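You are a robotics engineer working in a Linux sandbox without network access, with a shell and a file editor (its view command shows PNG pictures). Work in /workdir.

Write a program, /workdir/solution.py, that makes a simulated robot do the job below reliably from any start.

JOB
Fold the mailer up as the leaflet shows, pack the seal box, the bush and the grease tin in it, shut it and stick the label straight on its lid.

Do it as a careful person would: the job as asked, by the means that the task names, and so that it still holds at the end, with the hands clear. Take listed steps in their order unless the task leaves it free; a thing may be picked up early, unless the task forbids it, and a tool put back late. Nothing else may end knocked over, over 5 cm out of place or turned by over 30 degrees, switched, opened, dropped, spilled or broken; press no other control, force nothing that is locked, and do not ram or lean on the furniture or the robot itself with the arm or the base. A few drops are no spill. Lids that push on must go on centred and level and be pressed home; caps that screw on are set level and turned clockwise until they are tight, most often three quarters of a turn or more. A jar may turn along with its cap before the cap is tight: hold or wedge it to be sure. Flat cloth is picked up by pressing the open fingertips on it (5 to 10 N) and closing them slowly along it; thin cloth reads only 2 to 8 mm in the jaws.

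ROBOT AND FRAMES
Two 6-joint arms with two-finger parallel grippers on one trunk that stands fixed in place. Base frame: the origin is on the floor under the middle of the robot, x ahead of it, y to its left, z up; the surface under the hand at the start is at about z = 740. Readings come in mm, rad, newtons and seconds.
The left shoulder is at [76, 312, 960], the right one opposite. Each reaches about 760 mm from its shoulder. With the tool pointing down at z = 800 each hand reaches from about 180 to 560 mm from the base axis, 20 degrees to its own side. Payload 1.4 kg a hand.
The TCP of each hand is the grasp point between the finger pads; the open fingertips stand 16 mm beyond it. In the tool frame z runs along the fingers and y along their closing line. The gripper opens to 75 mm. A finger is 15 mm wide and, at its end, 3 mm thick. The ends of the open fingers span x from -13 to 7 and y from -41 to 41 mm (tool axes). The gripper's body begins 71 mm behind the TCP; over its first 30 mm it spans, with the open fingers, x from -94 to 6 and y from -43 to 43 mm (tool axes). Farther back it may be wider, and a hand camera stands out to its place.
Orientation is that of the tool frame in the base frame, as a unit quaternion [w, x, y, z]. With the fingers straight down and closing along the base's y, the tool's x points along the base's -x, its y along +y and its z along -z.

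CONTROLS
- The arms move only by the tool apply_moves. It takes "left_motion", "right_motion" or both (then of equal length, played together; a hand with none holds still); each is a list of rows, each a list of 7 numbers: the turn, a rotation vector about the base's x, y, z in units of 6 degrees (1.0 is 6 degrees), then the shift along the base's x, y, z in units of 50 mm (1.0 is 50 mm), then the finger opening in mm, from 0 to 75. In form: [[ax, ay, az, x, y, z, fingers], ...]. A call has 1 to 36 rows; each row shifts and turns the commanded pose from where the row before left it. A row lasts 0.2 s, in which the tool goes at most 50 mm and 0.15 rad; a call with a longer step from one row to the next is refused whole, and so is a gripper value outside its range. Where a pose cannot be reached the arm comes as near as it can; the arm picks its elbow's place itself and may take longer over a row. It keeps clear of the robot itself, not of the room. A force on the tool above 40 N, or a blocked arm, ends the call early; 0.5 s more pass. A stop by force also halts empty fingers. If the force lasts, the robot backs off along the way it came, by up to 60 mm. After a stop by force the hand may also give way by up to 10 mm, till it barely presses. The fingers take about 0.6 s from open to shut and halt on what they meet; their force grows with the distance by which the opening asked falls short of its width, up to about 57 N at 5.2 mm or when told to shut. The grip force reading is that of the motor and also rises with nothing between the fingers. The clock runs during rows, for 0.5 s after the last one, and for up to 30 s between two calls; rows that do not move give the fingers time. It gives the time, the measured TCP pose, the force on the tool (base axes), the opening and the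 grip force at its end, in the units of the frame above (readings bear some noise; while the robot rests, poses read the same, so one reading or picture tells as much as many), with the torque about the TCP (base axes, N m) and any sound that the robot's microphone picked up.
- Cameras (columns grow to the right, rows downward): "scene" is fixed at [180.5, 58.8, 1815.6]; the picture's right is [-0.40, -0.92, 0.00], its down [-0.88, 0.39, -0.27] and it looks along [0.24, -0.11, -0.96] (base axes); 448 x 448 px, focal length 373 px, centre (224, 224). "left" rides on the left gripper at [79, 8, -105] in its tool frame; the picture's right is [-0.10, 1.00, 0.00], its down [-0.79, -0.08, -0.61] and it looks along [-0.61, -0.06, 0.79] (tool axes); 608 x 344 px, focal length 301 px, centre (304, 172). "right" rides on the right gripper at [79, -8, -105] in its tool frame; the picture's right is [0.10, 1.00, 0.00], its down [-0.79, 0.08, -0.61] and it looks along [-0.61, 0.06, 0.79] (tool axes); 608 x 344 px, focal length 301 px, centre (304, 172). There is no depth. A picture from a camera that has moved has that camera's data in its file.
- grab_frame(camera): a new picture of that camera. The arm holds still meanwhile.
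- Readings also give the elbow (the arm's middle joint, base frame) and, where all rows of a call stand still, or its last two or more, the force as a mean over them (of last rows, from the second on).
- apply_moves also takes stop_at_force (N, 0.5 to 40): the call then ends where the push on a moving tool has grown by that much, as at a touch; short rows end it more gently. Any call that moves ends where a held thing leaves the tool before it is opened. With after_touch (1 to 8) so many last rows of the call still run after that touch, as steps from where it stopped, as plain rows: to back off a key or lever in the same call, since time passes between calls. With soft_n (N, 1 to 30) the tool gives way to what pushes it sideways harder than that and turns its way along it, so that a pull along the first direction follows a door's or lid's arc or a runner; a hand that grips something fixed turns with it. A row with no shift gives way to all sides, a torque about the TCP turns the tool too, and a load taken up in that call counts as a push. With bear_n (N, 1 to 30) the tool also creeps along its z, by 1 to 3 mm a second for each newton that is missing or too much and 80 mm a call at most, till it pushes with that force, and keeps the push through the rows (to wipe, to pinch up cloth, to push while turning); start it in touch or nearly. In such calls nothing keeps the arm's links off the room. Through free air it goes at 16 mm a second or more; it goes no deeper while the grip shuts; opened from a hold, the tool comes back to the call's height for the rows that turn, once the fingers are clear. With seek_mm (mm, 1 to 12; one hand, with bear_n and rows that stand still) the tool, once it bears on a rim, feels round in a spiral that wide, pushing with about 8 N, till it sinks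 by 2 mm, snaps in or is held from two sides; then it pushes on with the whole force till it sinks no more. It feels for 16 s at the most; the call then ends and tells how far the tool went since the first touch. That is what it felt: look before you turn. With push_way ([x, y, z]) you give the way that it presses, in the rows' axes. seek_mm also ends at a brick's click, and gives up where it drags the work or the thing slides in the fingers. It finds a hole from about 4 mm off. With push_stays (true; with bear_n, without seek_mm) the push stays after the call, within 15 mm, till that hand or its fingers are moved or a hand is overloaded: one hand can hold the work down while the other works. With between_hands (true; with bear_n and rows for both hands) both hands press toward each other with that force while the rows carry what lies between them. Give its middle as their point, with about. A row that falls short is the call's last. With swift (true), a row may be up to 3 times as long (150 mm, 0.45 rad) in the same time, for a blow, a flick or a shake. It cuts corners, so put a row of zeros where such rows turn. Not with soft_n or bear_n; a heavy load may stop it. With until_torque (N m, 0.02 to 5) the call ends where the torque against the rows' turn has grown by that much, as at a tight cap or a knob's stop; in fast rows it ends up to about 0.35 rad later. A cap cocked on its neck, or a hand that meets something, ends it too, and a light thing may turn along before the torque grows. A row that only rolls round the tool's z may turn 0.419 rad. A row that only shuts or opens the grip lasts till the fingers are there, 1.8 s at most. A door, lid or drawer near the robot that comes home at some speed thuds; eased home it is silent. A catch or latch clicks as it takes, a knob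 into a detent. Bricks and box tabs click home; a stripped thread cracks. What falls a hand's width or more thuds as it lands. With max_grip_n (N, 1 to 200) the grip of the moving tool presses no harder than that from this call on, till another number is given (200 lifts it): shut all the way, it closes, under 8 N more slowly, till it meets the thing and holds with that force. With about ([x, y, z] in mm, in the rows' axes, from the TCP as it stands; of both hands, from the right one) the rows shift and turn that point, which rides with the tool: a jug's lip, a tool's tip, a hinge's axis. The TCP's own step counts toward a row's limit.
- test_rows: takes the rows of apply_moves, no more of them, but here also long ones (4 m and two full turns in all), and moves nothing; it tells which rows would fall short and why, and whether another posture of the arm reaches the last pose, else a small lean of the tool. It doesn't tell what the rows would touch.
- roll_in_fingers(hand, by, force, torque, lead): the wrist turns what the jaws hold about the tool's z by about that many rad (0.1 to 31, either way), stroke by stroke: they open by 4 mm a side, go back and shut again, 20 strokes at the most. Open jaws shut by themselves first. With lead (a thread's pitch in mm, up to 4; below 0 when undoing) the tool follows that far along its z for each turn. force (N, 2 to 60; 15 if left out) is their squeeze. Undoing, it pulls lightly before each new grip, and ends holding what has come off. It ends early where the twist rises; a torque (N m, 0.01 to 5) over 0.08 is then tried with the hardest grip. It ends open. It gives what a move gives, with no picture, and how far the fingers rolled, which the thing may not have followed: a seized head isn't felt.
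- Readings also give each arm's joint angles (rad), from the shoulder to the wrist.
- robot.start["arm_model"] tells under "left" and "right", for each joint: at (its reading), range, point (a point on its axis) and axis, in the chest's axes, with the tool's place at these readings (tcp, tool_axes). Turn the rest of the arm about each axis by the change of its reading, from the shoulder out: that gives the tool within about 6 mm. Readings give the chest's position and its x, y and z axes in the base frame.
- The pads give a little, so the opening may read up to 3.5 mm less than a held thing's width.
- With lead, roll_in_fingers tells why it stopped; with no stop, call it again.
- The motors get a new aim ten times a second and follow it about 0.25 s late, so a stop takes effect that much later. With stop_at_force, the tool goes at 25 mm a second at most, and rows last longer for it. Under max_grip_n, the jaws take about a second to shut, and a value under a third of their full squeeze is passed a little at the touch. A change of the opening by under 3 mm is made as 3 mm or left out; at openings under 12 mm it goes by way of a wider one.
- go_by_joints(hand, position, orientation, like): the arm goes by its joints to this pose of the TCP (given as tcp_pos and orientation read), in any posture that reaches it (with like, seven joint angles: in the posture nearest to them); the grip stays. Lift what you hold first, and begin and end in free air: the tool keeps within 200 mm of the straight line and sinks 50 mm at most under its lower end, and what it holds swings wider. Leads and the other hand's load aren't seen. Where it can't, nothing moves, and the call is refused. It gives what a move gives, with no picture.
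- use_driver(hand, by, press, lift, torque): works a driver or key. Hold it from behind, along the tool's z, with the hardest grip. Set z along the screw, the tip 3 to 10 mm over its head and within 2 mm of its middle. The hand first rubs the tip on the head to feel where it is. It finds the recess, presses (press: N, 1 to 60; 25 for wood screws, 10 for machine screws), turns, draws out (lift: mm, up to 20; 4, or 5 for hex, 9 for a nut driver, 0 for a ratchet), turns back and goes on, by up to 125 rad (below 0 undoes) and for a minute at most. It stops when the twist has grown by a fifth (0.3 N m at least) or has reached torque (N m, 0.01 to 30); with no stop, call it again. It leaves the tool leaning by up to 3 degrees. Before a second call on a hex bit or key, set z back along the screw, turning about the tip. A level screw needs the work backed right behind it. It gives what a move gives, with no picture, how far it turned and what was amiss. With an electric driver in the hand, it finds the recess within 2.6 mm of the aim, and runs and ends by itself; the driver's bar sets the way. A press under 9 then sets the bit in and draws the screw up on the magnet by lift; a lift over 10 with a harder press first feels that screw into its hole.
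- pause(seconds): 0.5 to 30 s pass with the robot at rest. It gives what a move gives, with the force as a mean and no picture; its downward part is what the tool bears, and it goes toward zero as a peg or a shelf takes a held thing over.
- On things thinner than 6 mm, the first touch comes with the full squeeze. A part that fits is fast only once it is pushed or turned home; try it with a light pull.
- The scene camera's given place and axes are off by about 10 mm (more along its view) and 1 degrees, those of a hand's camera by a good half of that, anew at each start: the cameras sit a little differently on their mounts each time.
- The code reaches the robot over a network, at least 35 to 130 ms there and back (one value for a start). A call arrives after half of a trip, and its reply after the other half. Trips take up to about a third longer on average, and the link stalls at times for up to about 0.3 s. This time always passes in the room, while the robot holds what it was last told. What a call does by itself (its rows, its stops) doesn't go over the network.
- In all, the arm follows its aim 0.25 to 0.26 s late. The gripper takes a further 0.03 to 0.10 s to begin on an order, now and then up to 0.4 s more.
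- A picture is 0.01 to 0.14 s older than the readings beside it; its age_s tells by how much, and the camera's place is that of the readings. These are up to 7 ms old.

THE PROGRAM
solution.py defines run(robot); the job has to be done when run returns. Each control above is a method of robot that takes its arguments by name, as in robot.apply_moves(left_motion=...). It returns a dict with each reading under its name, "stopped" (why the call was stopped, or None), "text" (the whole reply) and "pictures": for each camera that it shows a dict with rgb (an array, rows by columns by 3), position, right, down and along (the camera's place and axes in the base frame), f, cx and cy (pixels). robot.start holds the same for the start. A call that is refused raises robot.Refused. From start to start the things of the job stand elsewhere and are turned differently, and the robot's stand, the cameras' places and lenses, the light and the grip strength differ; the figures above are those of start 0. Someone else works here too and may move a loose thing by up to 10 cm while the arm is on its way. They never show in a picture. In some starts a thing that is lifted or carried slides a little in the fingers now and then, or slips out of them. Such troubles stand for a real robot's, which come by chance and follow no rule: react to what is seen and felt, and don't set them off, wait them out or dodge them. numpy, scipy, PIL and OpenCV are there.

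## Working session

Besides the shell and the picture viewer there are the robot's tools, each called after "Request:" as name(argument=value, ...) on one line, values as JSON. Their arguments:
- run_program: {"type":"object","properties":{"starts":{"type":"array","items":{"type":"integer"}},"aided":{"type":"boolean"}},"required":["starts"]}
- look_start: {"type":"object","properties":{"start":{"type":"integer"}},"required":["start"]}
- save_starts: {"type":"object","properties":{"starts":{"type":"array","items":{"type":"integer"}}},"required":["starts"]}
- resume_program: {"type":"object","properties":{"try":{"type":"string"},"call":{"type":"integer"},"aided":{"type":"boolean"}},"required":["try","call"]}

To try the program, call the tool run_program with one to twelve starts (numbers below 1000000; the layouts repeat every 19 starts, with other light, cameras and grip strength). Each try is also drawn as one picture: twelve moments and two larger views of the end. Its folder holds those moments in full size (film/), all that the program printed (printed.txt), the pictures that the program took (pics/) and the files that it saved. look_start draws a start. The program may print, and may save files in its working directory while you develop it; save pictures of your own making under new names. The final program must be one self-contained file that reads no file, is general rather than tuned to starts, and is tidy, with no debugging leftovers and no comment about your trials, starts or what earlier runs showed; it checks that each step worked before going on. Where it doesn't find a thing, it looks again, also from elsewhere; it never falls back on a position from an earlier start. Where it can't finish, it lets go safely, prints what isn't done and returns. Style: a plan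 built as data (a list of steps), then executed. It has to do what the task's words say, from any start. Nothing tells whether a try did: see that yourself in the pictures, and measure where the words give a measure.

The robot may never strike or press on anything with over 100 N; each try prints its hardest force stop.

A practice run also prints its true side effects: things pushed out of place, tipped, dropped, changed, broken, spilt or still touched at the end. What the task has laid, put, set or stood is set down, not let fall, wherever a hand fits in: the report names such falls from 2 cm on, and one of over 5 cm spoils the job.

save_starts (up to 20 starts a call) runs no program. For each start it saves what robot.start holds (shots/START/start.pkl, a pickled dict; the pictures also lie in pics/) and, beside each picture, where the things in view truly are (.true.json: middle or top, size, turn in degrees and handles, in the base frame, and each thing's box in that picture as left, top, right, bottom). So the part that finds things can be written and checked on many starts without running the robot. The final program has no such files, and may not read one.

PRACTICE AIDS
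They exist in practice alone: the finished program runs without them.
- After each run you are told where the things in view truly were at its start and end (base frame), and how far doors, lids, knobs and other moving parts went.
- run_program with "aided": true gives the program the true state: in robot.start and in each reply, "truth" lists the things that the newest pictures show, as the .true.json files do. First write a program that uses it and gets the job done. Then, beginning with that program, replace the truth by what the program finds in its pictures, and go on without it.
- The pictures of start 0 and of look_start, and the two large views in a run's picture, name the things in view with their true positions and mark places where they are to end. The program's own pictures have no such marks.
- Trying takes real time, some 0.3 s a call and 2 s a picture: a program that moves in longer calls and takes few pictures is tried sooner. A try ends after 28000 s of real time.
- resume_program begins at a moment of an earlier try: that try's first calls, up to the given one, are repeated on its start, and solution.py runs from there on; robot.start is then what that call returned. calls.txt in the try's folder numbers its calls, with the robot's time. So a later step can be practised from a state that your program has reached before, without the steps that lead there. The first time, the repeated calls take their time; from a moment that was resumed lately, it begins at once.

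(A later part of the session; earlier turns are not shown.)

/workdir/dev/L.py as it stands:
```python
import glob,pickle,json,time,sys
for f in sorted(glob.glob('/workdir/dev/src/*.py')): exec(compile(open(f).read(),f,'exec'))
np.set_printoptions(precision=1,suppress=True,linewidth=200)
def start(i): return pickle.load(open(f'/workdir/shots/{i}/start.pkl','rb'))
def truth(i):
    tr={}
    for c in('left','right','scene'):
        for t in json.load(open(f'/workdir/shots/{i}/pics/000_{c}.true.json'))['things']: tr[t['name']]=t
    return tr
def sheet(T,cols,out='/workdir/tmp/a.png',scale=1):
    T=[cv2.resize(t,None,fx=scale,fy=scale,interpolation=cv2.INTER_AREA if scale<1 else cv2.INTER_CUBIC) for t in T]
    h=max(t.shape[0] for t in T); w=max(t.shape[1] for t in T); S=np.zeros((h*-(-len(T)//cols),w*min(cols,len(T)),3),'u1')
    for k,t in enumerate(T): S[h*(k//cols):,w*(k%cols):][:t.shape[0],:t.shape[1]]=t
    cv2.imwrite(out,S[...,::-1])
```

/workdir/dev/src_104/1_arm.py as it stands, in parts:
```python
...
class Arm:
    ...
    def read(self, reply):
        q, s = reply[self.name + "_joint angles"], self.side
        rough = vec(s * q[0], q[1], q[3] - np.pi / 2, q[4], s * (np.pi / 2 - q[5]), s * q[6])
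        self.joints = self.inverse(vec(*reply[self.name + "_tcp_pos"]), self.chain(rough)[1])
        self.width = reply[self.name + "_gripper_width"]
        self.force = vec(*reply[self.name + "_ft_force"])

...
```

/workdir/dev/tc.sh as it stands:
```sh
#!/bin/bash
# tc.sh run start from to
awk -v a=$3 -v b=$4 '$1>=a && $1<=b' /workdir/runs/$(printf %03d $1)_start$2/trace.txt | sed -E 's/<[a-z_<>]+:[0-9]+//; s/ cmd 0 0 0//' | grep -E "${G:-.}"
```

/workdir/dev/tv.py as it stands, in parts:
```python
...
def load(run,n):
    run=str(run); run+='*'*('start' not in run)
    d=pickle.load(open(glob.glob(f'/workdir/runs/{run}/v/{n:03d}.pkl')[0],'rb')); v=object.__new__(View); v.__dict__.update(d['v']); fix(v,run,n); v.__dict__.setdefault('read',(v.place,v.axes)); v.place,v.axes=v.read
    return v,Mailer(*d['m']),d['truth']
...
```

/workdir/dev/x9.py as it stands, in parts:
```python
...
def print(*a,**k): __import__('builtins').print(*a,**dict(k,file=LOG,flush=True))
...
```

```bash
cd /workdir; cat dev/src/2_things.py; python3 dev/lb.py 104; cat dev/lb.py
```

```text
# ---------------------------------------------------------------- the parts, the label and the table

# A part: the test for its colour, the height and size of what has that colour, its width in the jaws,
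# and its place in the mailer with the hand's lean there.
Part = namedtuple("Part", "colour height size width force place lean")
PARTS = {
    "seal box": Part(lambda warm, yellow: (warm < -0.05) & (yellow < -0.16), 17, (59, 28), 46, 8, (37, 4), 36),
    "grease tin": Part(lambda warm, yellow: (warm < -0.2) & (yellow > 0.2), 15, (48, 47), 47, 13, (-38, 18), 39),
    "bush": Part(lambda warm, yellow: (warm > 0.05) & (yellow > 0.55), 7.5, (37, 33), 26, 15, (-11, -24), 20),
}
LABEL_SIZE, FEEDER_HEIGHT = (90, 70), 75
MAP_CORNER, MAP_SIZE = vec(100, -700), (750, 1400)


def chroma(view):
    """The picture's log ratios of red to green and of green to blue."""
    logs = np.log(cv2.GaussianBlur(view.rgb.astype(np.float32), (0, 0), 0.6) + 8)
    return logs[..., 0] - logs[..., 1], logs[..., 1] - logs[..., 2]


def wood(view):
    warm, yellow = chroma(view)
    return (warm > 0.02) & (warm < 0.3) & (yellow > 0.11) & (yellow < 0.5)


def from_above(view, image, height):
    """An image of this view laid on a level plane, at 1 px per mm with x to the right; nan where it is not seen."""
    lens = np.array([[view.focal, 0, view.centre[0]], [0, view.focal, view.centre[1]], [0, 0, 1]])
    plane = np.c_[np.eye(3)[:, :2], vec(*MAP_CORNER, TABLE + height) - view.place]
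    steep = view.rays(np.indices(image.shape)[::-1].reshape(2, -1).T)[:, 2].reshape(image.shape) < -0.3
    return cv2.warpPerspective(np.where(steep & ~view.hidden, image, np.nan).astype(np.float32), lens @ view.axes.T @ plane,
                               MAP_SIZE, flags=cv2.INTER_LINEAR | cv2.WARP_INVERSE_MAP, borderValue=np.nan)


def disc(size):
    return cv2.getStructuringElement(cv2.MORPH_ELLIPSE, (size, size))


def opened(mask, size):
    return cv2.morphologyEx(mask.astype(np.uint8), cv2.MORPH_OPEN, disc(size))


def patches(plan, size):
    """The wholly seen patches of a mask from above, holes filled and spurs cut off: middle, heading and sides."""
    def outlines(mask):
        found = cv2.findContours(mask, cv2.RETR_LIST, cv2.CHAIN_APPROX_NONE)[0]
        return [outline for outline in found if 0.3 < -cv2.contourArea(outline, True) / np.prod(size) < 2]

    mask = cv2.morphologyEx((plan > 0.5).astype(np.uint8), cv2.MORPH_CLOSE, disc(5))
    mask = cv2.drawContours(np.zeros_like(mask), outlines(mask), -1, 1, cv2.FILLED)
    mask = opened(mask, size[1] // 7 * 2 + 1)
    unseen = cv2.dilate(np.isnan(plan).astype(np.uint8), disc(5))
    for outline in outlines(mask):
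        if unseen[outline[:, 0, 1], outline[:, 0, 0]].mean() < 0.05:
            _, sides, angle = cv2.minAreaRect(outline)
            moments = cv2.moments(cv2.convexHull(outline))
            yield (MAP_CORNER + vec(moments["m10"], moments["m01"]) / moments["m00"],
                   angle + 90 * (sides[1] > sides[0]), vec(max(sides), min(sides)) + 0.5)


def ring(middle, radius):
    angles = np.arange(0, 360, 10)
    return middle[:2] + radius * np.c_[cosd(angles), sind(angles)]


def spot_part(name, views, possible=lambda middle: True):
    """Where a part lies, by the view that shows it best: x, y and the heading of its long side; None if none does."""
    part, found = PARTS[name], []
    for view in views:
        ground = from_above(view, wood(view) | (view.blueness[1] == 1), part.height)
        for middle, heading, sides in patches(from_above(view, part.colour(*chroma(view)), part.height), part.size):
            around = sample(ground, ring(middle, part.size[0] / 2 + 20) - MAP_CORNER, 0)
            misfit, sight = np.abs(sides / part.size - 1).max(), np.r_[middle, TABLE] - view.place
            if misfit < 0.33 and np.nansum(around) > 0.4 * np.isfinite(around).sum() + 1 and possible(middle):
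                found.append((norm(sight) ** 2 / -sight[2] * (0.15 + misfit), vec(*middle, heading)))
    return min(found, key=lambda entry: entry[0])[1] if found else None


def area_inside(name, mailer, view):
    """How many square mm of a part's top the view shows within the open mailer, where the light is bluer."""
    part, (warm, yellow) = PARTS[name], chroma(view)
    pale = (abs(warm) < 0.2) & (abs(yellow + 0.07) < 0.18) & (view.rgb.min(2) > 60) & (view.blueness[1] == 0)
    mask = pale if name == "seal box" else part.colour(warm, yellow + 0.18 * (warm < 0))
    points = block(np.arange(-78, 79, 2), np.arange(-48, 49, 2), (CARD + part.height,)) @ mailer.axes.T + mailer.origin
    points = points[mailer.depth(view.place, unit(points - view.place)) > norm(points - view.place)]
    return 4 * np.nansum(sample(opened(mask, 2), view.project(points), 0))


def spot_label(views):
    """Where the views best show a white label on a dark feeder amid bare wood: x, y and turn; None if nowhere."""
    def masks(view):
        bare = wood(view)
        red, _, blue = np.median(view.rgb[bare], 0) if bare.any() else (0, 0, 255)
        return (view.rgb.min(2) > min(1.35 * blue, 240),
                (view.rgb[..., 0] < 0.7 * red) & ~bare & (view.blueness[1] != 1), bare)

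    plans = np.array([[from_above(view, mask, FEEDER_HEIGHT)[::4, ::4].copy() for mask in masks(view)] for view in views])
    shares, found = np.nansum(plans, 0) / (np.isfinite(plans).sum(0) + 0.2), []
    for turn in range(-145, -34, 5):
        u, v = np.moveaxis((np.indices((81, 81)).T - 40) * 4 @ rz(turn)[:2, :2], 2, 0)
        label = (abs(u) < 35) & (abs(v) < 45)
        zones = label, (abs(u) < 55) & (abs(v - 38) < 55) & ~label, abs(np.hypot(u, v - 30) - 115) < 10
        merit = np.prod([cv2.filter2D(share, -1, zone / zone.sum()) for share, zone in zip(shares, zones)], 0)
        _, best, _, spot = cv2.minMaxLoc(merit)
        found.append((best, *(MAP_CORNER + 4 * vec(*spot)), turn))
    merit, *place = max(found)
    return vec(*place) if merit > 0.1 else None


def fit_label(view, middle, axes):
    """By how much (x, y, turn) the label is seen off this pose, and the share of its outline that bears it out."""
    white = np.where(view.hidden, np.nan, cv2.morphologyEx(view.rgb.min(2), cv2.MORPH_CLOSE, disc(7)))
    half = vec(*LABEL_SIZE[::-1], 0) / 2
    normals = np.repeat([(1, 0, 0), (0, 1, 0), (-1, 0, 0), (0, -1, 0)], 16, 0)
    tangents = np.cross(UP, normals)
    rim = (normals + tangents * np.tile(np.linspace(-0.85, 0.85, 16), 4)[:, None]) * half
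    paper = np.nanpercentile(np.r_[sample(white, view.project(middle + 0.6 * rim @ axes.T)), 100], 80)
    x = np.zeros(3)

    def project(points, x):
        return view.project(middle + (*x[:2], 0) + points @ (rz(x[2]) @ axes).T)

    for reach in (24, 12, 6, 3):
        pixels, across = outward(lambda points: project(points, x), rim, tangents, normals)
        found, drop = find_edges(white, white > 0.75 * paper, pixels, across, reach)
        good = np.nan_to_num(drop) > 0.2
        x = least_squares(lambda x: np.r_[((project(rim, x) - found) * across).sum(1)[good], x * 0.05],
                          x, loss="cauchy", f_scale=reach / 4).x
    return x, good.mean()


def feeder_points(label, front):
    """Points that fill the feeder under a label at this place, from this far along the label on."""
    points = block(np.arange(-58, 59, 3), np.arange(front, 95, 3), np.arange(FEEDER_HEIGHT, 40, -5))
    return points @ rz(label[2]).T + (*label[:2], TABLE)


class Table:
    """What is fixed about the work: the table's front edge, all that stands on it, and the robot's trunk."""

    GRID = 5

    def __init__(self, views, loose, label):
        """Maps where the views show no bare wood, but for the `loose` points, which belong to the job's things."""
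        plan = reduce(np.fmax, (from_above(view, wood(view), 0) for view in views))
        bare = opened(plan > 0.5, 15) > 0
        covered = np.zeros(bare.shape, np.uint8)
        for point in (loose - MAP_CORNER).astype(int).tolist():
            cv2.circle(covered, point, 22, 1, cv2.FILLED)
        lines = np.arange(250, MAP_SIZE[1] - 250)
        first = bare[lines].argmax(1)
        edge = (np.c_[first, lines] + MAP_CORNER)[bare[lines, first] & (covered[lines, first] == 0)]
        self.edge = least_squares(lambda line: np.polyval(line, edge[:, 1]) - edge[:, 0], (0, np.median(edge[:, 0])),
                                  loss="cauchy", f_scale=5).x
        inward = self.behind_edge(np.indices(MAP_SIZE).T + MAP_CORNER)
        taken = opened(np.isfinite(plan) & ~bare & (covered == 0) & (inward > 10), 25)
        depth = cv2.distanceTransform(taken, cv2.DIST_L2, 5)[::self.GRID, ::self.GRID].T
        heights = np.arange(0, 300, self.GRID)
        solid = heights < np.maximum(1.5 * depth, (depth > 0) * (FEEDER_HEIGHT + 2))[..., None]
        self.shape = np.array(solid.shape)
        for zone in TRUNK_ZONES:
            solid[tuple(slice(low, high + 1) for low, high in self.cells(zone))] = True
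        solid[self.cells(feeder_points(label, -LABEL_SIZE[0] / 2))] = True
        self.gaps = (distance_transform_edt(~solid) * self.GRID).clip(0, 99).astype(np.uint8)

    def cells(self, points):
        cells = ((points - (*MAP_CORNER, TABLE)) / self.GRID + 0.5).clip(0, self.shape - 1).astype(int)
        return tuple(np.moveaxis(cells, -1, 0))

    def gap(self, points):
        """How far the nearest of these points stays from all that is fixed."""
        return self.gaps[self.cells(points)].min(-1).astype(float)

    def behind_edge(self, points):
        return points[..., 0] - np.polyval(self.edge, points[..., 1])


104_start23 [20.2 -1.2 -1. ] -1.8 3 91.5
104_start28 [23.5  0.2  0. ] -1.8 2 90.6
104_start30 [51.5  1.2  0. ] -2.8 3 91.5
104_start34 [23.2  2.3 -1. ] -2.2 2 91.5
104_start35 [19.4  0.7 -1. ] -1.9 3 91.5
104_start36 [22.3 -0.1 -1. ] 2.1 3 91.5
104_start39 [ 3.8 -1.9 -1. ] -1.6 2 91.4
104_start46 [19.5 -1.7 -1. ] 1.7 3 91.4
104_start48 [20.8 -0.7  0. ] -0.6 2 90.7
104_start52 [22.6  0.4  0. ] -1.8 3 91.5
"""lb.py run.. : the label's true place on the lid"""
import sys,os; R=sys.argv[1:]; sys.argv=['x']
exec(open('/workdir/dev/tv.py').read())
for d in [d for r in R for d in sorted(glob.glob(f'/workdir/runs/{r}_*'))]:
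    T={}
    for f in sorted(glob.glob(d+'/v/*.pkl'),key=lambda f:int(os.path.basename(f)[:-4]))[-60:]: T.update(pickle.load(open(f,'rb'))['truth'])
    if 'label' in T and 'mailer lid' in T and T['label']['centre'][2]<805:
        a,b=vec(*T['mailer right wall top']['centre']),vec(*T['mailer left wall top']['centre']); yaw=np.degrees(np.arctan2(*(a-b)[1::-1]))
        print(os.path.basename(d),((T['label']['centre']-(a+b)/2)@rz(yaw)).round(1),round(T['label']['yaw']-yaw,1),T['label'].get('tilt'),T['mailer lid']['now'])
```

```bash
cd /workdir; cat dev/x9.py dev/tv.py; dev/lg.py 104 30:690:760 | cut -c1-200 | head -60
```

```text
CELL=[None]; TRUST=[0]
def judged_look(cell,ranges=(),shift=0):
    if DRY:
        cell.home(); cell.travel({side: cell.abreast(side) for side in NAME}); cell.clicked=True; cell.views=[0]; cell.mailer=cell.mailer.changed(shift+np.random.randn(3)*(2,2,.7),{k:np.float64(a) for k,a in {**cell.mailer.folds,**dict(ranges)}.items()}); return
    _look(cell,ranges,shift); cell.scene_view(); T=cell.robot.recent(); m=T.get('mailer'); M=cell.mailer
    if not m: return
    p=vec(*m['centre'][:2],m['yaw']); e=M.place-p-cell.off-np.r_[np.cross(UP*np.radians(cell.off[2]),np.r_[p[:2]-cell.p0[:2],0])[:2],0]
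    tf={k:T['mailer '+k]['now'] for k in M.folds if 'mailer '+k in T}
    bad={k:a for k,a in tf.items() if abs(a-M.folds[k])>(14 if k[-3:]in('ear','top') or 'inner' in k else 8)}; far=norm(e[:2])>9 or abs(e[2])>3
    say('  ',cell.robot.n,'at',p.astype(int),'err',e,'share',round(SHARE[0],2),' '.join(f'{short(k)}={tf.get(k,-99):.0f}/{M.folds[k]:.0f}' for k in M.folds if k in bad or k in(ranges or{}) or abs(tf.get(k,0)-cell.seen.get(k,0))>6 and k in tf),'BAD'*bool(bad or far))
    cell.seen.update(tf)
    if TRUST[0]: cell.mailer=M.changed(-e*far,bad)
Cell.look=judged_look
SHARE=[0]; _track=track
def track(*a): r=_track(*a); SHARE[0]=r[1]; return r
STEP=[None]; _attempt=attempt
def attempt(c,steps):
    STEP[0]=steps[0]; r=_attempt(c,steps); save(c,steps[0].title+' '+('ok' if r else 'FAILED')); return r
_mr=make_room
def make_room(c,steps):
    a=_mr(c,steps); say('  ',c.robot.n,'go',a[:1],[int(n.rooms(c,c.mailer.place[None])[0]) for n in c.needs[steps[0].title]]); return a
_slide=slide
def slide(c,p): say('  ',c.robot.n,'slide',c.mailer.place.round(),p); _slide(c,p)
_ma=move_aside
def move_aside(c,k): p=c.parts[k]; _ma(c,k); say('  ',c.robot.n,'aside',k,p.round(),c.parts[k])
_cal=calibrate
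def calibrate(c,k):
    CELL[0]=c; v=_cal(c,k); m=c.robot.truth.get('mailer'); c.seen={}
    if m: c.p0=vec(*m['centre'][:2],m['yaw']); c.off=c.mailer.place-c.p0; say('off',c.off)
    return v
_re=rehearse
def rehearse(c,p): _re(c,p); save(c,'ready')
def print(*a,**k): __import__('builtins').print(*a,**dict(k,file=LOG,flush=True))
_run=run
@guard
def run(robot): _run(Spy(robot))
_T=Trouble.__init__
def _ti(s,*a):
    _T(s,*a); import inspect; say('   raised in',[f'{f.function}:{f.lineno}' for f in inspect.stack()[1:7] if f.function not in('traced','traced2','_move')])
Trouble.__init__=_ti
_w=Cell.watch
def loud_watch(c,f,rg=None):
    if DRY: return Rehearsal.watch(c,f)
    r=_w(c,f,rg); T=c.robot.recent(); say('  ',c.robot.n,'watch',*[f"{short(k)}={T.get('mailer '+k,{}).get('now',-99):.1f}/{r.folds[k]:.1f}" for k in (rg or('front wall','back wall'))],'w',*[round(a.width) for a in c.arms.values()],r.place-c.mailer.place); return r
Cell.watch=loud_watch
_route=route
def route(c,s,g):
    t=time.time(); r=_route(c,s,g)
    if len(r)>1 and not DRY: say('  ',c.robot.n,'detour',NAME[s][0],len(r)-1,sys._getframe(3).f_code.co_name,round(time.time()-t,1))
    return r
if DRY: settle=lambda m,v,r:(0,m,v); likeness=lambda m,*a: m.folds['lid']
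"""tv.py run n1,n2 [ranges] : offline tracker test on recorded views; draws model edges"""
exec(open('/workdir/dev/L.py').read())
def fix(v,run,n):
    if v.rgb is None: v.rgb=cv2.imread(glob.glob(f'/workdir/runs/{run}/v/{n:03d}_*.png')[0])[...,::-1].copy(); v.hidden=np.unpackbits(v.hidden).reshape(v.rgb.shape[:2])>0
def load(run,n):
    run=str(run); run+='*'*('start' not in run)
    d=pickle.load(open(glob.glob(f'/workdir/runs/{run}/v/{n:03d}.pkl')[0],'rb')); v=object.__new__(View); v.__dict__.update(d['v']); fix(v,run,n); v.__dict__.setdefault('read',(v.place,v.axes)); v.place,v.axes=v.read
    return v,Mailer(*d['m']),d['truth']
def draw(m,v,k=2):
    im=cv2.resize(v.rgb,None,fx=k,fy=k,interpolation=cv2.INTER_CUBIC); n,f,p,a=m.edges(v); found,drop=find_edges(*v.blueness,p,a,2)
    for q,d in zip(p,drop):
        if np.isfinite(d): cv2.circle(im,tuple(int(x) for x in (q+.5)*k),1,(0,255,0) if d>.55 else (255,0,0),-1)
    return im[::-1,::-1].copy()
def short(n): return ''.join(w[0] for w in n.split())
def report(m,T):
    t=T.get('mailer'); return (m.place-(*t['centre'][:2],t['yaw']) if t else m.place),{short(k):(round(a),round(T.get('mailer '+k,{}).get('now',-99))) for k,a in m.folds.items() if abs(a)>3 or abs(T.get('mailer '+k,{}).get('now',0))>3}
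if __name__=='__main__' and len(sys.argv)>2:
    L=[load(sys.argv[1],int(n)) for n in sys.argv[2].split(',')]; V=[l[0] for l in L]; T={}
    for l in L: T.update(l[2])
    t=time.time(); m,sh=track(L[0][1],V,eval(sys.argv[3]) if len(sys.argv)>3 else {},(30,30,10)); print(*report(m,T),round(sh,2),round(time.time()-t,1),[(v.place-v.read[0],turn_of(v.axes@v.read[1].T)) for v in V]); sheet([draw(m,v) for v in V],1)
#### 30 
697 at [437 22 -73] err [-2 0 0] sh 0.89 bw=91/90 l=91/84 tf=/86
=697 t=1309 shut lid ok
698 go () [22]
701 detour r 1 stick_label 0.1
706 detour r 1 stick_label 0.3
=732 t=1403 stick label on FAILED
733 go () [24]
raised in [look_at_label:1993, take_label:1999, stick_label:2066]
stick label on: label is not on its feeder
=752 t=1436 stick label on FAILED
753 go () [24]
raised in [look_at_label:1993, take_label:1999, stick_label:2066]
stick label on: label is not on its feeder
```

```bash
cd /workdir; ls runs/104_start30/v | awk -F'[_.]' '$1>697 && $1<735' | tr '\n' ' '; echo; ls runs/104_start39/v | awk -F'[_.]' '$1>705 && $1<748' | tr '\n' ' '; echo; dev/tc.sh 104 30 698 732 | cut -c1-220; cat dev/crop.py
```

```text
701.pkl 701_right.png 710.pkl 710_left.png 724.pkl 724_right.png 725.pkl 725_left.png 727.pkl 727_right.png 728.pkl 728_left.png 729.pkl 729_scene.png 732.pkl 732_left.png 
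706.pkl 706_left.png 708.pkl 708_right.png 709.pkl 709_left.png 710.pkl 710_scene.png 714.pkl 714_right.png 723.pkl 723_left.png 737.pkl 737_right.png 738.pkl 738_left.png 740.pkl 740_right.png 741.pkl 741_left.png 742.pkl 742_scene.png 745.pkl 745_left.png 
698 travel:2 R at 147 -88 213 err 0 1 -2 F 0 1 1 w 75 g 0
698 travel:2 L at -154 -79 218 err -2 2 3 F 0 0 0 w 73 g 0
699 travel:2 L at -388 -35 189 err 0 0 -1 F 0 0 1 w 0 g 43
700 travel:2 R at 433 -178 160 err 0 1 0 F 1 1 0 w 75 g 0
702 travel:2 R at 457 -216 124 err -2 0 -1 F 0 0 -1 w 26 g 0
703 take_label:7 R at 460 -218 80 err 0 -1 0 F 3 -1 -2 w 26 g 0
704 take_label:8 R at 452 -194 75 err 0 1 0 F 0 0 1 w 26 g 0
705 take_label:9 R at 453 -194 77 err 1 1 2 F 0 1 0 w 0 g 15
706 take_label:11 R at 450 -185 136 err 1 0 1 F 0 0 0 w 0 g 16
707 travel:2 R at 22 -15 150 err 2 2 -1 F 0 -1 0 w 0 g 15
708 lay_label:12 R at 21 -16 124 err 1 0 0 F 1 -2 2 w 0 g 15
709 travel:2 L at -32 36 174 err 0 0 2 F 1 0 0 w 0 g 43
711 lay_label:15 R at 14 -22 121 err 1 -1 -1 F 1 -1 1 w 0 g 15
712 lay_label:16 R at 13 -35 72 err -1 2 7 F 0 -1 -1 w 0 g 15
713 lay_label:17 L at 20 21 61 err 0 -1 -1 cmd 0 0 -7 F 1 1 -10 w 24 g 0
714 lay_label:21 R at 16 -53 128 err 1 -1 1 F 0 0 2 w 15 g 0
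714 lay_label:21 l at 20 21 61 err 0 -1 -1 cmd 0 0 -7 F 2 1 -10 w 24 g 0
715 let_go:1 L at 21 19 122 err 1 -3 0 F 0 1 0 w 24 g 0
716 travel:2 R at 340 -253 192 err -1 -1 2 F 1 2 1 w 0 g 44
716 travel:2 L at -386 -35 190 err 2 1 0 F 0 -1 0 w 0 g 44
717 travel:2 L at 21 -4 110 err 1 -4 -2 F 0 0 0 w 22 g 0
718 smooth_label:5 L at 44 3 64 err -1 3 2 F -2 -2 -1 w 22 g 0
719 smooth_label:5 L at 42 0 73 err -3 0 -3 F -3 -2 1 w 22 g 0
720 smooth_label:5 L at 44 2 65 err -1 2 3 F -1 -1 -4 w 68 g 0
721 smooth_label:5 L at 41 0 71 err -4 0 -5 F 0 0 1 w 68 g 0
722 let_go:1 L at 42 3 134 err -3 3 -2 F 2 2 1 w 68 g 0
723 travel:2 R at 146 -87 214 err -2 2 -1 F 0 1 2 w 75 g 0
723 travel:2 L at -153 -79 216 err -1 2 1 F -1 0 0 w 75 g 0
726 travel:2 R at 165 0 181 err 0 0 1 F 0 3 1 w 75 g 0
726 travel:2 L at -164 1 180 err 1 1 0 F -1 0 0 w 75 g 0
730 travel:2 R at 350 -278 192 err 0 -1 2 F 0 -1 0 w 0 g 44
731 travel:2 L at 1 -2 147 err 1 -2 -3 F 3 2 1 w 75 g 0
"""crop.py cols scale x0 y0 x1 y1 files.. (pictures turned upright first)"""
import sys,cv2,numpy as np,os
c=int(sys.argv[1]); k=float(sys.argv[2]); x0,y0,x1,y1=map(int,sys.argv[3:7]); T=[]
for f in sys.argv[7:]:
    im=cv2.imread(f); im=im if 'scene' in f or 'film' in f else im[::-1,::-1]; im=cv2.resize(im[y0:y1,x0:x1],None,fx=k,fy=k,interpolation=cv2.INTER_CUBIC if k>1 else cv2.INTER_AREA); cv2.putText(im,os.path.basename(f)[:6],(2,12),0,.45,(0,255,255)); T.append(im)
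h=max(t.shape[0] for t in T); w=max(t.shape[1] for t in T); S=np.zeros((h*-(-len(T)//c),w*min(c,len(T)),3),'u1')
for i,t in enumerate(T): S[h*(i//c):,w*(i%c):][:t.shape[0],:t.shape[1]]=t
cv2.imwrite('/workdir/tmp/a.png',S)
```

```bash
cd /workdir; python3 dev/crop.py 2 1 0 0 608 344 runs/104_start30/v/{701_right,710_left,732_left}.png runs/104_start39/v/{714_right,723_left,745_left}.png; dev/tc.sh 104 39 713 727 | cut -c1-220
```

```text
713 travel:2 R at 210 4 161 err 0 -2 1 F 0 1 1 w 73 g 0
715 travel:2 R at 217 -25 129 err 1 1 0 F 0 -1 1 w 26 g 0
716 take_label:7 R at 217 -27 85 err 1 0 1 F 0 1 -1 w 26 g 0
717 take_label:8 R at 222 -7 74 err -2 0 -1 F 0 0 0 w 26 g 0
718 take_label:9 R at 224 -3 82 err 0 4 7 F 0 1 -2 w 0 g 47
719 take_label:11 R at 226 2 134 err -1 1 -1 F -1 1 1 w 0 g 47
720 travel:2 R at 27 -19 151 err 0 0 0 F -1 0 0 w 0 g 46
721 lay_label:12 R at 27 -19 124 err -1 0 0 F 0 0 0 w 0 g 47
722 travel:2 L at -32 33 174 err 0 -3 2 F 1 0 0 w 0 g 43
724 lay_label:15 R at 6 -22 123 err -1 1 1 F 2 -1 1 w 0 g 46
725 lay_label:16 R at 1 -36 72 err 1 1 7 F 0 1 -2 w 0 g 47
726 lay_label:17 L at 20 21 65 err 0 -1 3 cmd 0 0 -7 F 1 0 -10 w 24 g 0
727 lay_label:21 R at -6 -50 125 err 1 0 -2 F 0 1 0 w 16 g 0
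727 lay_label:21 l at 20 22 65 err 0 0 3 cmd 0 0 -7 F 1 0 -9 w 24 g 0
```

View /workdir/tmp/a.png

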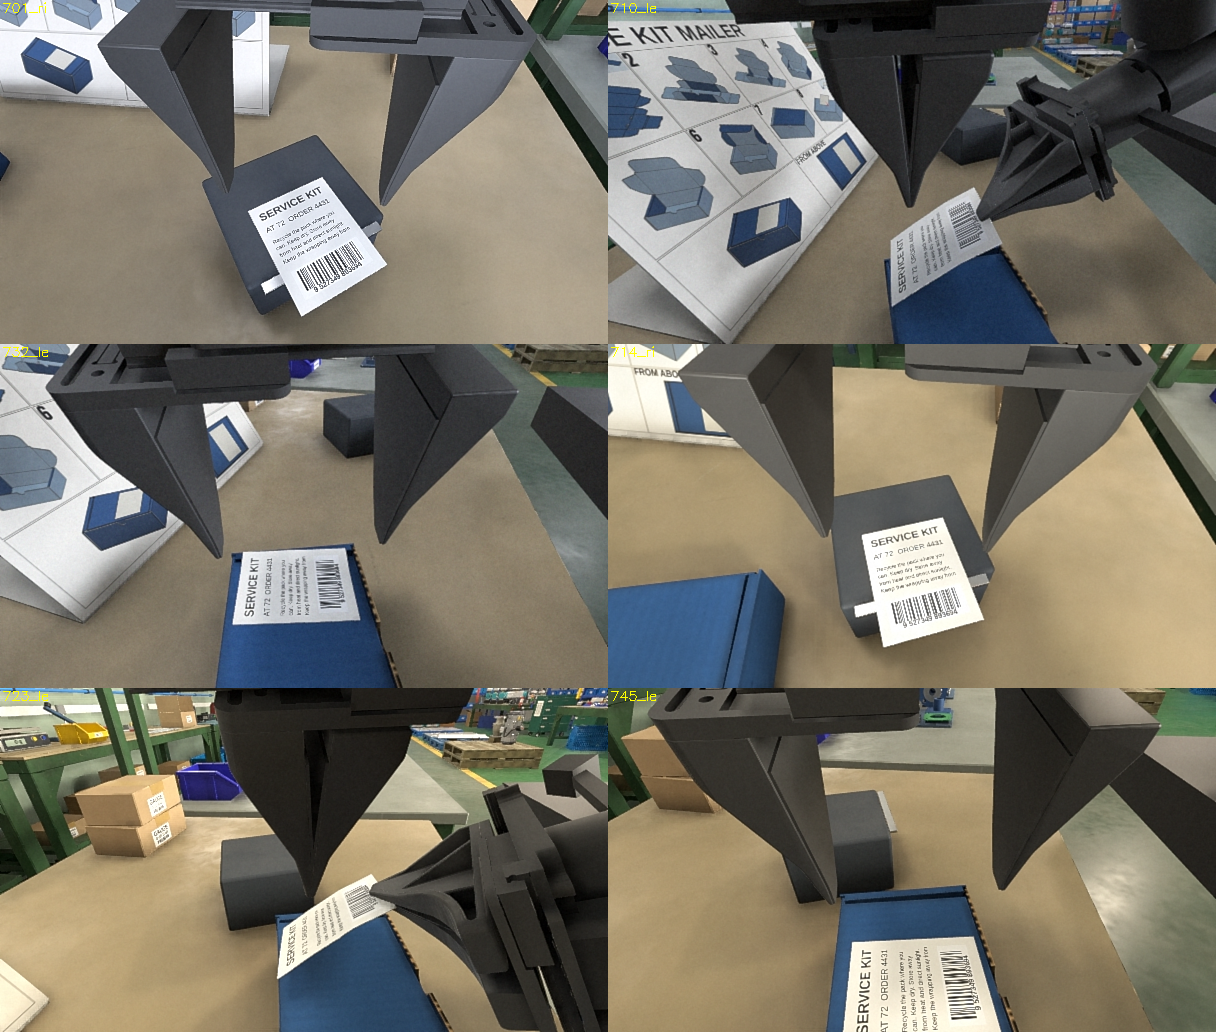

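```bash
cd /workdir; cat > tmp/l1.py <<'E'
import sys,os; sys.argv=['x']
exec(open('/workdir/dev/tv.py').read())
for run,ns in (('104_start30',(701,710,724,725,729,732)),('104_start39',(714,723,737,738,742,745))):
    for n in ns:
        v,m,T=load(run,n)
        print(run,n,m.place.round(1),{k:(T[k]['centre'],T[k].get('yaw'),T[k].get('tilt')) for k in ('label','mailer','mailer lid') if k in T})
E
python3 tmp/l1.py; ls runs/104_start30 runs/104_start30/film; sed -n '/^def look_closely/,/^$/p;/def look_closely/,/^$/p' dev/src/3_cell.py; cat dev/harness.py | head -70
```

```text
104_start30 701 [434.3  18.5 -73.4] {'label': ([412.0, -445.0, 815.0], -55.0, 0), 'mailer lid': ([438.0, 22.0, 798.0], None, None)}
104_start30 710 [434.3  18.5 -73.4] {'label': ([457.0, 2.0, 840.0], -74.0, 36), 'mailer lid': ([422.0, 52.0, 798.0], None, None)}
104_start30 724 [434.3  18.5 -73.4] {'label': ([442.0, 4.0, 802.0], -71.0, 2), 'mailer lid': ([422.0, 52.0, 798.0], None, None)}
104_start30 725 [434.3  18.5 -73.4] {'label': ([442.0, 4.0, 802.0], -71.0, 2), 'mailer lid': ([422.0, 52.0, 798.0], None, None)}
104_start30 729 [419.9  46.9 -68.6] {'label': ([442.0, 4.0, 802.0], -71.0, 2), 'mailer lid': ([422.0, 52.0, 798.0], None, None)}
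104_start30 732 [419.9  46.9 -68.6] {'label': ([442.0, 4.0, 802.0], -71.0, 2), 'mailer lid': ([422.0, 52.0, 798.0], None, None)}
104_start39 714 [415.5 -45.  -76.5] {'label': ([488.0, -248.0, 815.0], -69.0, 0), 'mailer lid': ([411.0, -44.0, 798.0], None, None)}
104_start39 723 [415.5 -45.  -76.5] {'label': ([428.0, -67.0, 843.0], -81.0, 36), 'mailer lid': ([411.0, -44.0, 798.0], None, None)}
104_start39 737 [415.5 -45.  -76.5] {'label': ([410.0, -48.0, 801.0], -78.0, 2), 'mailer lid': ([412.0, -44.0, 799.0], None, None)}
104_start39 738 [415.5 -45.  -76.5] {'label': ([410.0, -48.0, 801.0], -78.0, 2), 'mailer lid': ([412.0, -44.0, 799.0], None, None)}
104_start39 742 [416.7 -44.6 -76.5] {'label': ([410.0, -48.0, 801.0], -78.0, 2), 'mailer lid': ([412.0, -44.0, 799.0], None, None)}
104_start39 745 [416.7 -44.6 -76.5] {'label': ([410.0, -48.0, 801.0], -78.0, 2), 'mailer lid': ([412.0, -44.0, 799.0], None, None)}
runs/104_start30:
calls.txt
film
film.png
log.txt
pics
printed.txt
solution.py
st
trace.txt
v

runs/104_start30/film:
00_0s.png
01_79s.png
02_218s.png
03_386s.png
04_584s.png
05_725s.png
06_972s.png
07_1188s.png
08_1387s.png
09_1465s.png
10_1574s.png
11_1640s.png
    def look_closely(self, side, creases=()):
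        """A view from where this hand is, and the mailer as it shows there."""
        view = self.view(side)
        return view, refine(self.mailer, [view], creases, (24, 12, 6, 3))

# ---- dev harness
import os,sys,pickle,time
np.set_printoptions(precision=1,suppress=True,linewidth=200)
DRY='fake.py' in sys.argv[0]
LOG=open('log.txt','a') if os.path.exists('.link') else sys.stdout
def say(*a): print(*a,file=LOG,flush=True)
def short(n): return ''.join(w[0] for w in n.split())
class Spy:
    def __init__(s,robot,n=0): s.robot=robot; s.n=n; s.start=robot.start; s.Refused=robot.Refused; s.truth={}; s.last=robot.start
    def recent(s): return {k:t for k,t in s.truth.items() if s.n-t['n']<3}
    def __getattr__(s,k):
        def f(**kw):
            r=getattr(s.robot,k)(**kw); s.n+=1
            s.fresh={t['name']:dict(t,n=s.n) for t in r.get('truth') or []}; s.truth.update(s.fresh)
            if k!='grab_frame': s.last=r
            ex=[l for l in r.get('text','').split('\n') if l and not l.startswith(('left_','right_','t:','chest','left joints allow','right joints allow','stops so far'))]
            if ex and k!='grab_frame': say('  !!',s.n,str(ex)[:230])
            return r
        return f
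_view,_scene=Cell.view,Cell.scene_view
def keep(cell,v,tag):
    if os.path.exists('.link'):
        os.makedirs('v',exist_ok=True); n=cell.robot.n
        pickle.dump(dict(v=dict(v.__dict__,rgb=None,hidden=np.packbits(v.hidden)),tag=tag,m=(cell.mailer.place,cell.mailer.folds),truth=cell.robot.fresh),open(f'v/{n:03d}.pkl','wb')); cv2.imwrite(f'v/{n:03d}_{tag}.png',v.rgb[...,::-1])
    return v
Cell.view=lambda c,s:keep(c,_view(c,s),NAME[s]); Cell.scene_view=lambda c:keep(c,_scene(c),'scene')
def freeze(o):
    if isinstance(o,Way): return ('Way',tuple(o))
    if type(o).__name__ in('Arm','Mailer','Table','View','Needs'): return ('obj',type(o).__name__,freeze(o.__dict__))
    if isinstance(o,dict): return {k:freeze(v) for k,v in o.items()}
    if isinstance(o,(list,tuple)): return ('seq',[freeze(v) for v in o])
    return o
def thaw(o):
    if isinstance(o,tuple):
        if o[0]=='Way': return Way(*o[1])
        if o[0]=='seq': return [thaw(v) for v in o[1]]
        x=object.__new__(globals()[o[1]]); x.__dict__.update(thaw(o[2])); return x
    return {k:thaw(v) for k,v in o.items()} if isinstance(o,dict) else o
def save(cell,tag=''):
    os.makedirs('st',exist_ok=True); pickle.dump(freeze({k:v for k,v in cell.__dict__.items() if k not in('robot','views')}),open(f'st/{cell.robot.n}.pkl','wb')); cell.__dict__.pop('dev',0)
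    say(f'== call {cell.robot.n} t={cell.robot.last["t"]:.0f}',tag)
def resume(robot,run,n,st='*'):
    import glob
    c=object.__new__(Cell); c.__dict__.update(thaw(pickle.load(open(glob.glob(f'/workdir/runs/{run:03d}_start{st}/st/{n}.pkl')[0],'rb')))); c.robot=Spy(robot,n); c.views=[]; c.__dict__.setdefault('failures',[])
    if DRY: robot.adopt(c)
    return c
def now(cell,*names):
    T=cell.robot.fresh; return {short(k[7:]):round(t['now']) for k,t in T.items() if 'now' in t and (k[7:] in names if names else abs(t['now'])>1.5)}
def show(cell,side,tag=''):
    a=cell.arms[side]; M=cell.mailer.axes.T; t,R=a.pose()
    say('  ',cell.robot.n,tag,a.name[0],'at',(M@(a.goal.tip-cell.mailer.origin)).round().astype(int),'err',M@(t-a.goal.tip),'F',M@a.force,'cmd',M@a.goal.load[:3],'w',round(a.width),now(cell))
def compare(cell):
    m=cell.robot.truth.get('mailer')
    if m: say('  ',cell.robot.n,'pose',cell.mailer.place,'-truth',cell.mailer.place-(*m['centre'][:2],m['yaw']),{short(k):(round(a),round(cell.robot.recent().get('mailer '+k,{}).get('now',-99))) for k,a in cell.mailer.folds.items() if abs(a)>3 or abs(cell.robot.recent().get('mailer '+k,{}).get('now',0))>3})

_look=Cell.look
def sync(cell):
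    if DRY: return
    cell.scene_view(); T=cell.robot.recent(); m=T['mailer']; p=vec(*m['centre'][:2],m['yaw'])
    if not hasattr(cell,'off'): cell.off=cell.mailer.place-p
    cell.mailer=Mailer(p+cell.off,{k:T.get('mailer '+k,{}).get('now',a) for k,a in cell.mailer.folds.items()})
    say('  ',cell.robot.n,'at',p,{short(k):round(a) for k,a in cell.mailer.folds.items() if abs(a)>1.5})
def truth_look(cell,ranges=None,span=None):
    cell.home()
    if DRY: cell.mailer=cell.mailer.changed(folds={k:(a+b)/2 for k,(a,b) in (ranges or {}).items()}); return cell.mailer.folds
    for s in NAME: cell.view(s)
    sync(cell); return cell.mailer.folds
def stepwise(cell,side,ways,n,tag=''):
    for k in range(0,len(ways),n): _move(cell,{side:ways[k:k+n]}); show(cell,side,tag)
_move=_plain=Cell.move
```

```bash
cd /workdir; cat dev/src/3_cell.py
```

```text
# ---------------------------------------------------------------- the robot and what it knows

class Side:
    """Turns poses given for the mailer's right side into waypoints for its right or left side."""

    def __init__(self, mailer, sign):
        self.origin, self.sign = mailer.origin, sign
        self.turn = mailer.axes * (sign, 1, 1)
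        self.folds = {name.replace(NAME[sign] + " ", ""): angle for name, angle in mailer.folds.items()}

    def spot(self, panel, u, v, folds=()):
        """Where a point of the blank is with these creases changed, and the way that its inner face looks."""
        folds = {**self.folds, **dict(folds)}
        axes, shifts = Mailer((0, 0, 0), {name: folds.get(name.replace("right ", ""), 0) for name in PANELS}).frames()
        number = list(PANELS).index(panel if panel in PANELS else "right " + panel)
        return axes[number] @ vec(u, v, 0) + shifts[number] - UP * TABLE, axes[number][:, 2]

    def way(self, point, axes, grip, finger=0, force=(0, 0, 0), pace=40):
        """Puts the end of a pad (finger +1 or -1, by the tool's y) or the middle (0) at `point`, pushing there."""
        offset = self.turn @ axes[:, 1] * finger * grip / 2
        force = self.turn @ vec(*force)
        return Way(self.origin + self.turn @ vec(*point) - offset, self.turn @ axes * (1, self.sign, 1),
                   grip, np.r_[force, np.cross(offset / 1000, force)], pace)

    def pushing(self, way, *force):
        return way._replace(load=np.r_[self.turn @ vec(*force), 0, 0, 0], pace=6)

    def shifted(self, way, *shift, pace=30):
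        return way._replace(tip=way.tip + self.turn @ vec(*shift), load=np.zeros(6), pace=pace)


def raised(way, height, pace=40):
    return way._replace(tip=way.tip + UP * height, load=np.zeros(6), pace=pace)


def parked(side):
    return Way(vec(290, -380 * side, 930), attitude(180), 0)


class Cell:
    """The robot, its arms, and the latest knowledge of the mailer and the table."""

    def __init__(self, robot):
        self.robot = robot
        self.arms = {side: Arm(side, robot.start) for side in NAME}
        self.mailer = Mailer((340, 0, -90))
        self.table = self.label = self.held_part = self.held_label = None
        self.parts, self.needs, self.keep_clear = {}, {}, np.zeros((0, 3))
        self.clicked, self.views, self.failures = False, [], []

    def side(self, sign):
        return Side(self.mailer, sign)

    def room(self, side, *ways):
        """How freely a hand takes all these poses, within its arm's reach and off what stands on the table."""
        return min(min(self.arms[side].room(way), self.table.gap(hand_points(way)) - 4) for way in ways)

    def move(self, paths, by_joints=False, free=False, still=0, grip_force=None):
        """Takes the hands along their waypoints together; `free` says that they end touching nothing."""
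        samples = {side: self.arms[side].sample(ways, by_joints) for side, ways in paths.items()}
        count = max(map(len, samples.values())) + still
        for side, path in samples.items():
            if min(joint_margin(joints) for joints, _, _ in path) < 0:
                raise Trouble(f"the {NAME[side]} hand cannot reach there")
            path += path[-1:] * (count - len(path))
        options = {"max_grip_n": grip_force} if grip_force else {}
        done = 0
        while done < count:
            done += self.play({side: path[done:done + 36] for side, path in samples.items()}, options)
        for side, ways in paths.items():
            self.arms[side].goal = ways[-1]
            if free:
                self.arms[side].trim()

    def travel(self, goals, still=0):
        """Takes the hands to poses in free air, over or round what is in their way."""
        self.move({side: route(self, side, goals) if self.table else [goals[side]] for side in goals}, True, True, still)

    def play(self, paths, options):
        """Plays samples and tells how many were done.

        Card that slips from between the fingers only delays them, and a hand that presses too hard presses anew with less.
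        """
        fault = self.send({NAME[side] + "_motion": [self.arms[side].row(*row) for row in path]
                           for side, path in paths.items()}, options)
        if not fault:
            return 36
        stop = re.search(r"row (\d+) \((\w+) hand\).*(left the tool|passed its limit)", fault)
        if not stop:
            for side in NAME if "blocked" in fault else paths:
                self.arms[side].restart()
            raise Trouble(fault)
        self.press_anew({side: path[:int(stop[1])][-1] for side, path in paths.items()}, "limit" in fault and stop[2], fault)
        return int(stop[1])

    def press_anew(self, samples, overloaded, fault):
        """After a stop has made both hands go slack: winds them up again, one that was overloaded less."""
        goals = {side: arm.goal for side, arm in self.arms.items()}
        samples = {side: samples.get(side, (arm.aim, arm.goal.grip, arm.load)) for side, arm in self.arms.items()}
        self.take(self.robot.pause(seconds=0.8))
        for side, arm in self.arms.items():
            arm.restart()
            if arm.name == overloaded:
                arm.most_force = 0.8 * min(arm.most_force, norm(samples[side][2][:3]))
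        if min(arm.most_force for arm in self.arms.values()) < 7:
            raise Trouble(fault)
        self.play({side: [(joints, grip, load * share) for share in np.linspace(0, 1, 8)]
                   for side, (joints, grip, load) in samples.items()}, {})
        for side, arm in self.arms.items():
            arm.goal = goals[side]

    def send(self, motions, options):
        """Gives the robot these rows. Returns what went wrong, if anything did."""
        try:
            reply = self.robot.apply_moves(**motions, **options)
            fault = reply["stopped"] or ("out of reach" in reply["text"] and "an arm fell short")
        except self.robot.Refused as refusal:
            reply, fault = self.robot.pause(seconds=0.5), str(refusal)
        self.take(reply)
        return fault

    def take(self, reply):
        self.clicked |= "click" in reply["text"]
        for arm in self.arms.values():
            arm.read(reply)

    def hands(self):
        return [part @ axes.T + tip for arm in self.arms.values()
                for tip, axes in [arm.pose()] for part in hand_parts(arm.width)]

    def view(self, side):
        arm = self.arms[side]
        picture = self.robot.grab_frame(camera=arm.name)["pictures"][arm.name]
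        place, axes = arm.camera(arm.joints, arm.gravity(arm.joints), arm.errors)
        view = View(picture, place, axes, [part for part in self.hands() if norm(part.mean(0) - place) > 40] + [TRUNK])
        view.side, view.joints, view.torques = side, arm.joints, arm.gravity(arm.joints)
        return view

    def scene_view(self):
        picture = self.robot.grab_frame(camera="scene")["pictures"]["scene"]
        axes = np.c_[picture["right"], picture["down"], picture["along"]]
        return View(picture, vec(*picture["position"]), axes, self.hands() + [TRUNK])

    def home(self):
        """Takes the hands to where their cameras overlook the mailer from its front corners."""
        frame = Mailer(self.mailer.place.clip((340, -120, -105), (460, 120, -75)))
        self.travel({side: Side(frame, side).way((150, -85, 215), attitude(-35, 20), 75 * (not self.holds(side)))
                     for side in NAME})
        for arm in self.arms.values():
            arm.most_force = 30

    def abreast(self, side):
        """The pose from which a hand's camera overlooks the mailer from its side."""
        ways = [self.side(side).way((165, v, 180), attitude(head, 28), 75 * (not self.holds(side)))
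                for v in (0, -25, 30, -50, 60, -85, 90) for head in (-10, 15, -30)]
        return max(ways, key=lambda way: min(self.arms[side].room(way), 15))

    def holds(self, side):
        return bool(self.held_label and side == RIGHT or self.held_part and side == self.held_part[0])

    def look(self, creases=(), shift=0):
        """Finds the mailer anew. It may have been shifted by this much and its creases turned to these angles, or not."""
        self.home()
        views = [self.view(side) for side in NAME]
        self.travel({side: self.abreast(side) for side in NAME})
        views += [self.view(side) for side in NAME]
        old = self.mailer.folds
        ranges = {name: (min(old[name], angle) - 15, max(old[name] + 6, angle + 15)) for name, angle in dict(creases).items()}
        guesses = [self.mailer.changed(shift, creases), self.mailer]
        guesses += [guess.changed(folds={"floor": guess.folds["back wall"]})
                    for guess in guesses if 3 < guess.folds["back wall"] < 25]
        mailer, share = track(guesses, views, ranges)
        if share < 0.75:
            wide = views + [self.scene_view()]
            mailer, share = track(guesses + [search_place(guess, wide, (120, 120, 30)) for guess in guesses], views, ranges)
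        if share < 0.4:
            raise Trouble("the mailer is not to be made out")
        self.mailer, self.views = mailer.changed(folds={"floor": 0}), views

    def look_closely(self, side, creases=()):
        """A view from where this hand is, and the mailer as it shows there."""
        view = self.view(side)
        return view, refine(self.mailer, [view], creases, (24, 12, 6, 3))

    def watch(self, folds, ranges=None):
        """The mailer as both cameras show it from where they are, with these creases near the guess or within ranges."""
        guess, views = self.mailer.changed(folds=folds), [self.view(side) for side in NAME]
        return track([guess], views, ranges)[0] if ranges else refine(guess, views, list(folds), (12, 6, 3))

    def aim(self, side, creases=()):
        """Looks from close by. Returns the mailer's side, shifted by what this hand is off by here."""
        view, seen = self.look_closely(side, creases)
        tip = self.arms[side].pose()[0]
        true_tip = view.place + view.axes @ view.read[1].T @ (tip - view.read[0])
        self.mailer = Mailer(self.mailer.place, seen.folds)
        frame = Side(seen, side)
        frame.origin = frame.origin + tip - true_tip
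        return frame

    def grips(self, side, name):
        """Whether this part is in the fingers."""
        if abs(self.arms[side].width - PARTS[name].width) > 10:
            self.held_part = None
        return bool(self.held_part)

    def park(self, *sides):
        self.travel({side: parked(side) for side in sides})


def route(cell, side, goals):
    """The waypoints by which an arm gets to its goal soonest while it keeps off everything."""
    arm, start, end = cell.arms[side], cell.arms[side].goal, goals[side]
    points = np.r_[obstacles(cell), hand_points(goals.get(-side, cell.arms[-side].goal))]
    frame = cell.side(side)

    def clearance(joints, grip):
        way, links = Way(*arm.pose(joints), grip), arm.links(joints)
        cloud, (tcp, axes) = hand_points(way), arm.chain(joints)[:2]
        return min(hand_gap(way, points), cell.table.gap(cloud), cloud[:, 2].min() - TABLE,
                   min(norm(links[:, None] - points).min(), cell.table.gap(links)) - LINK_RADIUS + 8,
                   4 * trunk_gap(hand_points(Way(tcp + axes @ TIP, axes, 75))), 2 * (trunk_gap(links) - LINK_OFF_TRUNK), 24)

    def risk(a, b):
        count = 2 + int(np.abs(joints[a] - joints[b]) @ (20, 20, 20, 12, 10, 6) * 0.7)
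        gaps = vec(*(clearance(joints[a] + (joints[b] - joints[a]) * k, stops[a].grip + (stops[b].grip - stops[a].grip) * k)
                     for k in np.linspace(0, 1, count + 1)))
        return ((min(gaps[0] if a == 0 else 24, gaps[-1] if b == 1 else 24) - 2 - gaps).clip(0) ** 2).sum() / 40

    detours = [frame.way(point, attitude(head, 25), 0) for point, head in (((215, -35, 135), -90), ((190, -90, 240), -35))]
    for way in start, end:
        detours += [raised(way, 60), raised(way, 150), withdrawn(way, 70), frame.shifted(way, 80, -20, 30), frame.shifted(way, 0, -60, 30)]
    stops = [start, end] + [way._replace(grip=min(start.grip, end.grip), pace=end.pace) for way in detours if arm.room(way) > 4]
    joints = np.array([arm.aim] + [arm.joints_for(way.tip, way.axes) for way in stops[1:]])
    costs, judged = norm(joints[:, None] - joints) + 0.1, set()
    while True:
        before, legs = shortest_path(costs, indices=0, return_predecessors=True)[1], [(1, 1)]
        while legs[0][0]:
            legs.insert(0, (before[legs[0][0]], legs[0][0]))
        unjudged = set(legs[:-1]) - judged
        if not unjudged:
            return [stops[b] for _, b in legs[:-1]]
        for leg in unjudged:
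            costs[leg] += risk(*leg)
        judged |= unjudged


# ---------------------------------------------------------------- calibration

def calibration_poses(arm, mailer, count, variant):
    """Poses, as unlike each other as can be, from which the hand's camera sees the blank."""
    random, poses = np.random.default_rng(variant), []
    for _ in range(4000):
        axes = attitude(random.uniform(30, 330), random.uniform(-30, 25), random.uniform(-35, 35))
        sight = axes @ vec(-0.4, 0, 0.92)
        target = mailer.origin + mailer.axes @ vec(random.uniform(-50, 50), random.uniform(0, 80), 0)
        way = Way(target - sight * random.uniform(240, 380) + axes @ (TIP - arm.camera_place), axes, 75)
        points = hand_points(way)
        if (sight[2] < -0.75 and points[:, 2].min() > TABLE + 105 and 215 < points[:, 0].min()
                and points[:, 0].max() < 560 and joint_margin(arm.joints_for(way.tip, axes)) > 0.15):
            poses.append(way)
        if len(poses) == 120:
            break
    postures = np.array([arm.joints_for(way.tip, way.axes) for way in poses]) * (1, 1, 1, 1.5, 1.5, 0.7)
    picks = [np.argmin(norm(postures - postures.mean(0)))]
    while len(picks) < count:
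        picks.append(np.argmax(norm(postures[:, None] - postures[picks]).min(1)))
    return [poses[k] for k in picks[:1] + sorted(picks[1:], key=lambda k: postures[k, 5])]


def fit_errors(cell, sights, fingers):
    """Fits both arms' errors and the blank's place to the camera poses and fingertips seen so far."""
    arms, start = list(cell.arms.values()), cell.mailer

    def misfit(x):
        mailer, parts = start.changed(x[36:]), [x[36:] / (50, 50, 20)]
        for arm, errors in zip(arms, x[:36].reshape(2, 18)):
            parts.append((errors - ERROR_MEAN) / ERROR_SPREAD)
            for view, place, axes, weight in (sight for sight in sights if sight[0].side == arm.side):
                camera = arm.camera(view.joints, view.torques, errors)
                parts.append(weight @ np.r_[mailer.axes.T @ (camera[0] - mailer.origin) - place,
                                            turn_of(mailer.axes.T @ camera[1] @ axes.T) * 3.5])
            if arm.side in fingers:
                points, found, across = fingers[arm.side]
                parts.append(((sights[0][0].project(points, *arm.mount(errors)) - found) * across).sum(1))
        return np.concatenate(parts)

    x = least_squares(misfit, np.r_[arms[0].errors, arms[1].errors, 0, 0, 0], loss="soft_l1", f_scale=2,
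                      x_scale=np.r_[ERROR_SPREAD, ERROR_SPREAD, 3, 3, 1], max_nfev=8).x
    cell.mailer = start.changed(x[36:])
    for arm, errors in zip(arms, x[:36].reshape(2, 18)):
        arm.errors = errors
        arm.goal = Way(*arm.pose(arm.aim), arm.goal.grip)
    return np.sqrt(np.mean(misfit(x) ** 2))


def calibrate(cell, variant):
    """Learns each arm's errors from pictures of the flat blank and of the fingertips. Returns the pictures."""
    cell.park(RIGHT, LEFT)
    views = [cell.scene_view()] + survey(cell, (0, 20, -20)[variant])
    cell.mailer = search_place(Mailer((340, 0, -90)), views, (180, 260, 54))
    sights, fingers = [], {}
    for side, arm in cell.arms.items():
        own = []
        for way in calibration_poses(arm, cell.mailer, 8, variant):
            cell.move({side: [way]}, True, True, still=1)
            view = cell.view(side)
            own.append(view)
            weight = locate_camera(cell.mailer, view)
            if weight is not None:
                back = cell.mailer.axes.T
                sights.append((view, back @ (view.place - cell.mailer.origin), back @ view.axes,
                               weight @ np.kron(np.eye(2), back.T)))
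                fit_errors(cell, sights, fingers)
        if sum(view.side == side for view, *_ in sights) < 5:
            raise Trouble(f"the {arm.name} camera does not see the blank's outline")
        fingers[side] = locate_fingers(arm, own)
        misfit = fit_errors(cell, sights, fingers)
        cell.park(side)
        views += own
    if misfit > 2.5:
        raise Trouble("the pictures of the blank do not agree")
    for view in views[1:]:
        arm = cell.arms[view.side]
        view.place, view.axes = arm.camera(view.joints, view.torques, arm.errors)
    return views[1:]


def lookouts(side, turn=0):
    return [Way(vec(x, -y * side, z), attitude(180 + turn * side, lean), 0)
            for x, y, z, lean in ((250, 480, 920, -12), (250, 300, 900, -18), (330, 150, 930, 0), (400, 380, 940, 0))]


def survey(cell, turn):
    """Pictures of the table to either side, near and far."""
    views = []
    for right, left in zip(lookouts(RIGHT, turn), lookouts(LEFT, turn)):
        cell.move({RIGHT: [right], LEFT: [left]}, True, True, still=1)
        views += [cell.view(side) for side in NAME]
    cell.park(RIGHT, LEFT)
    return views
```

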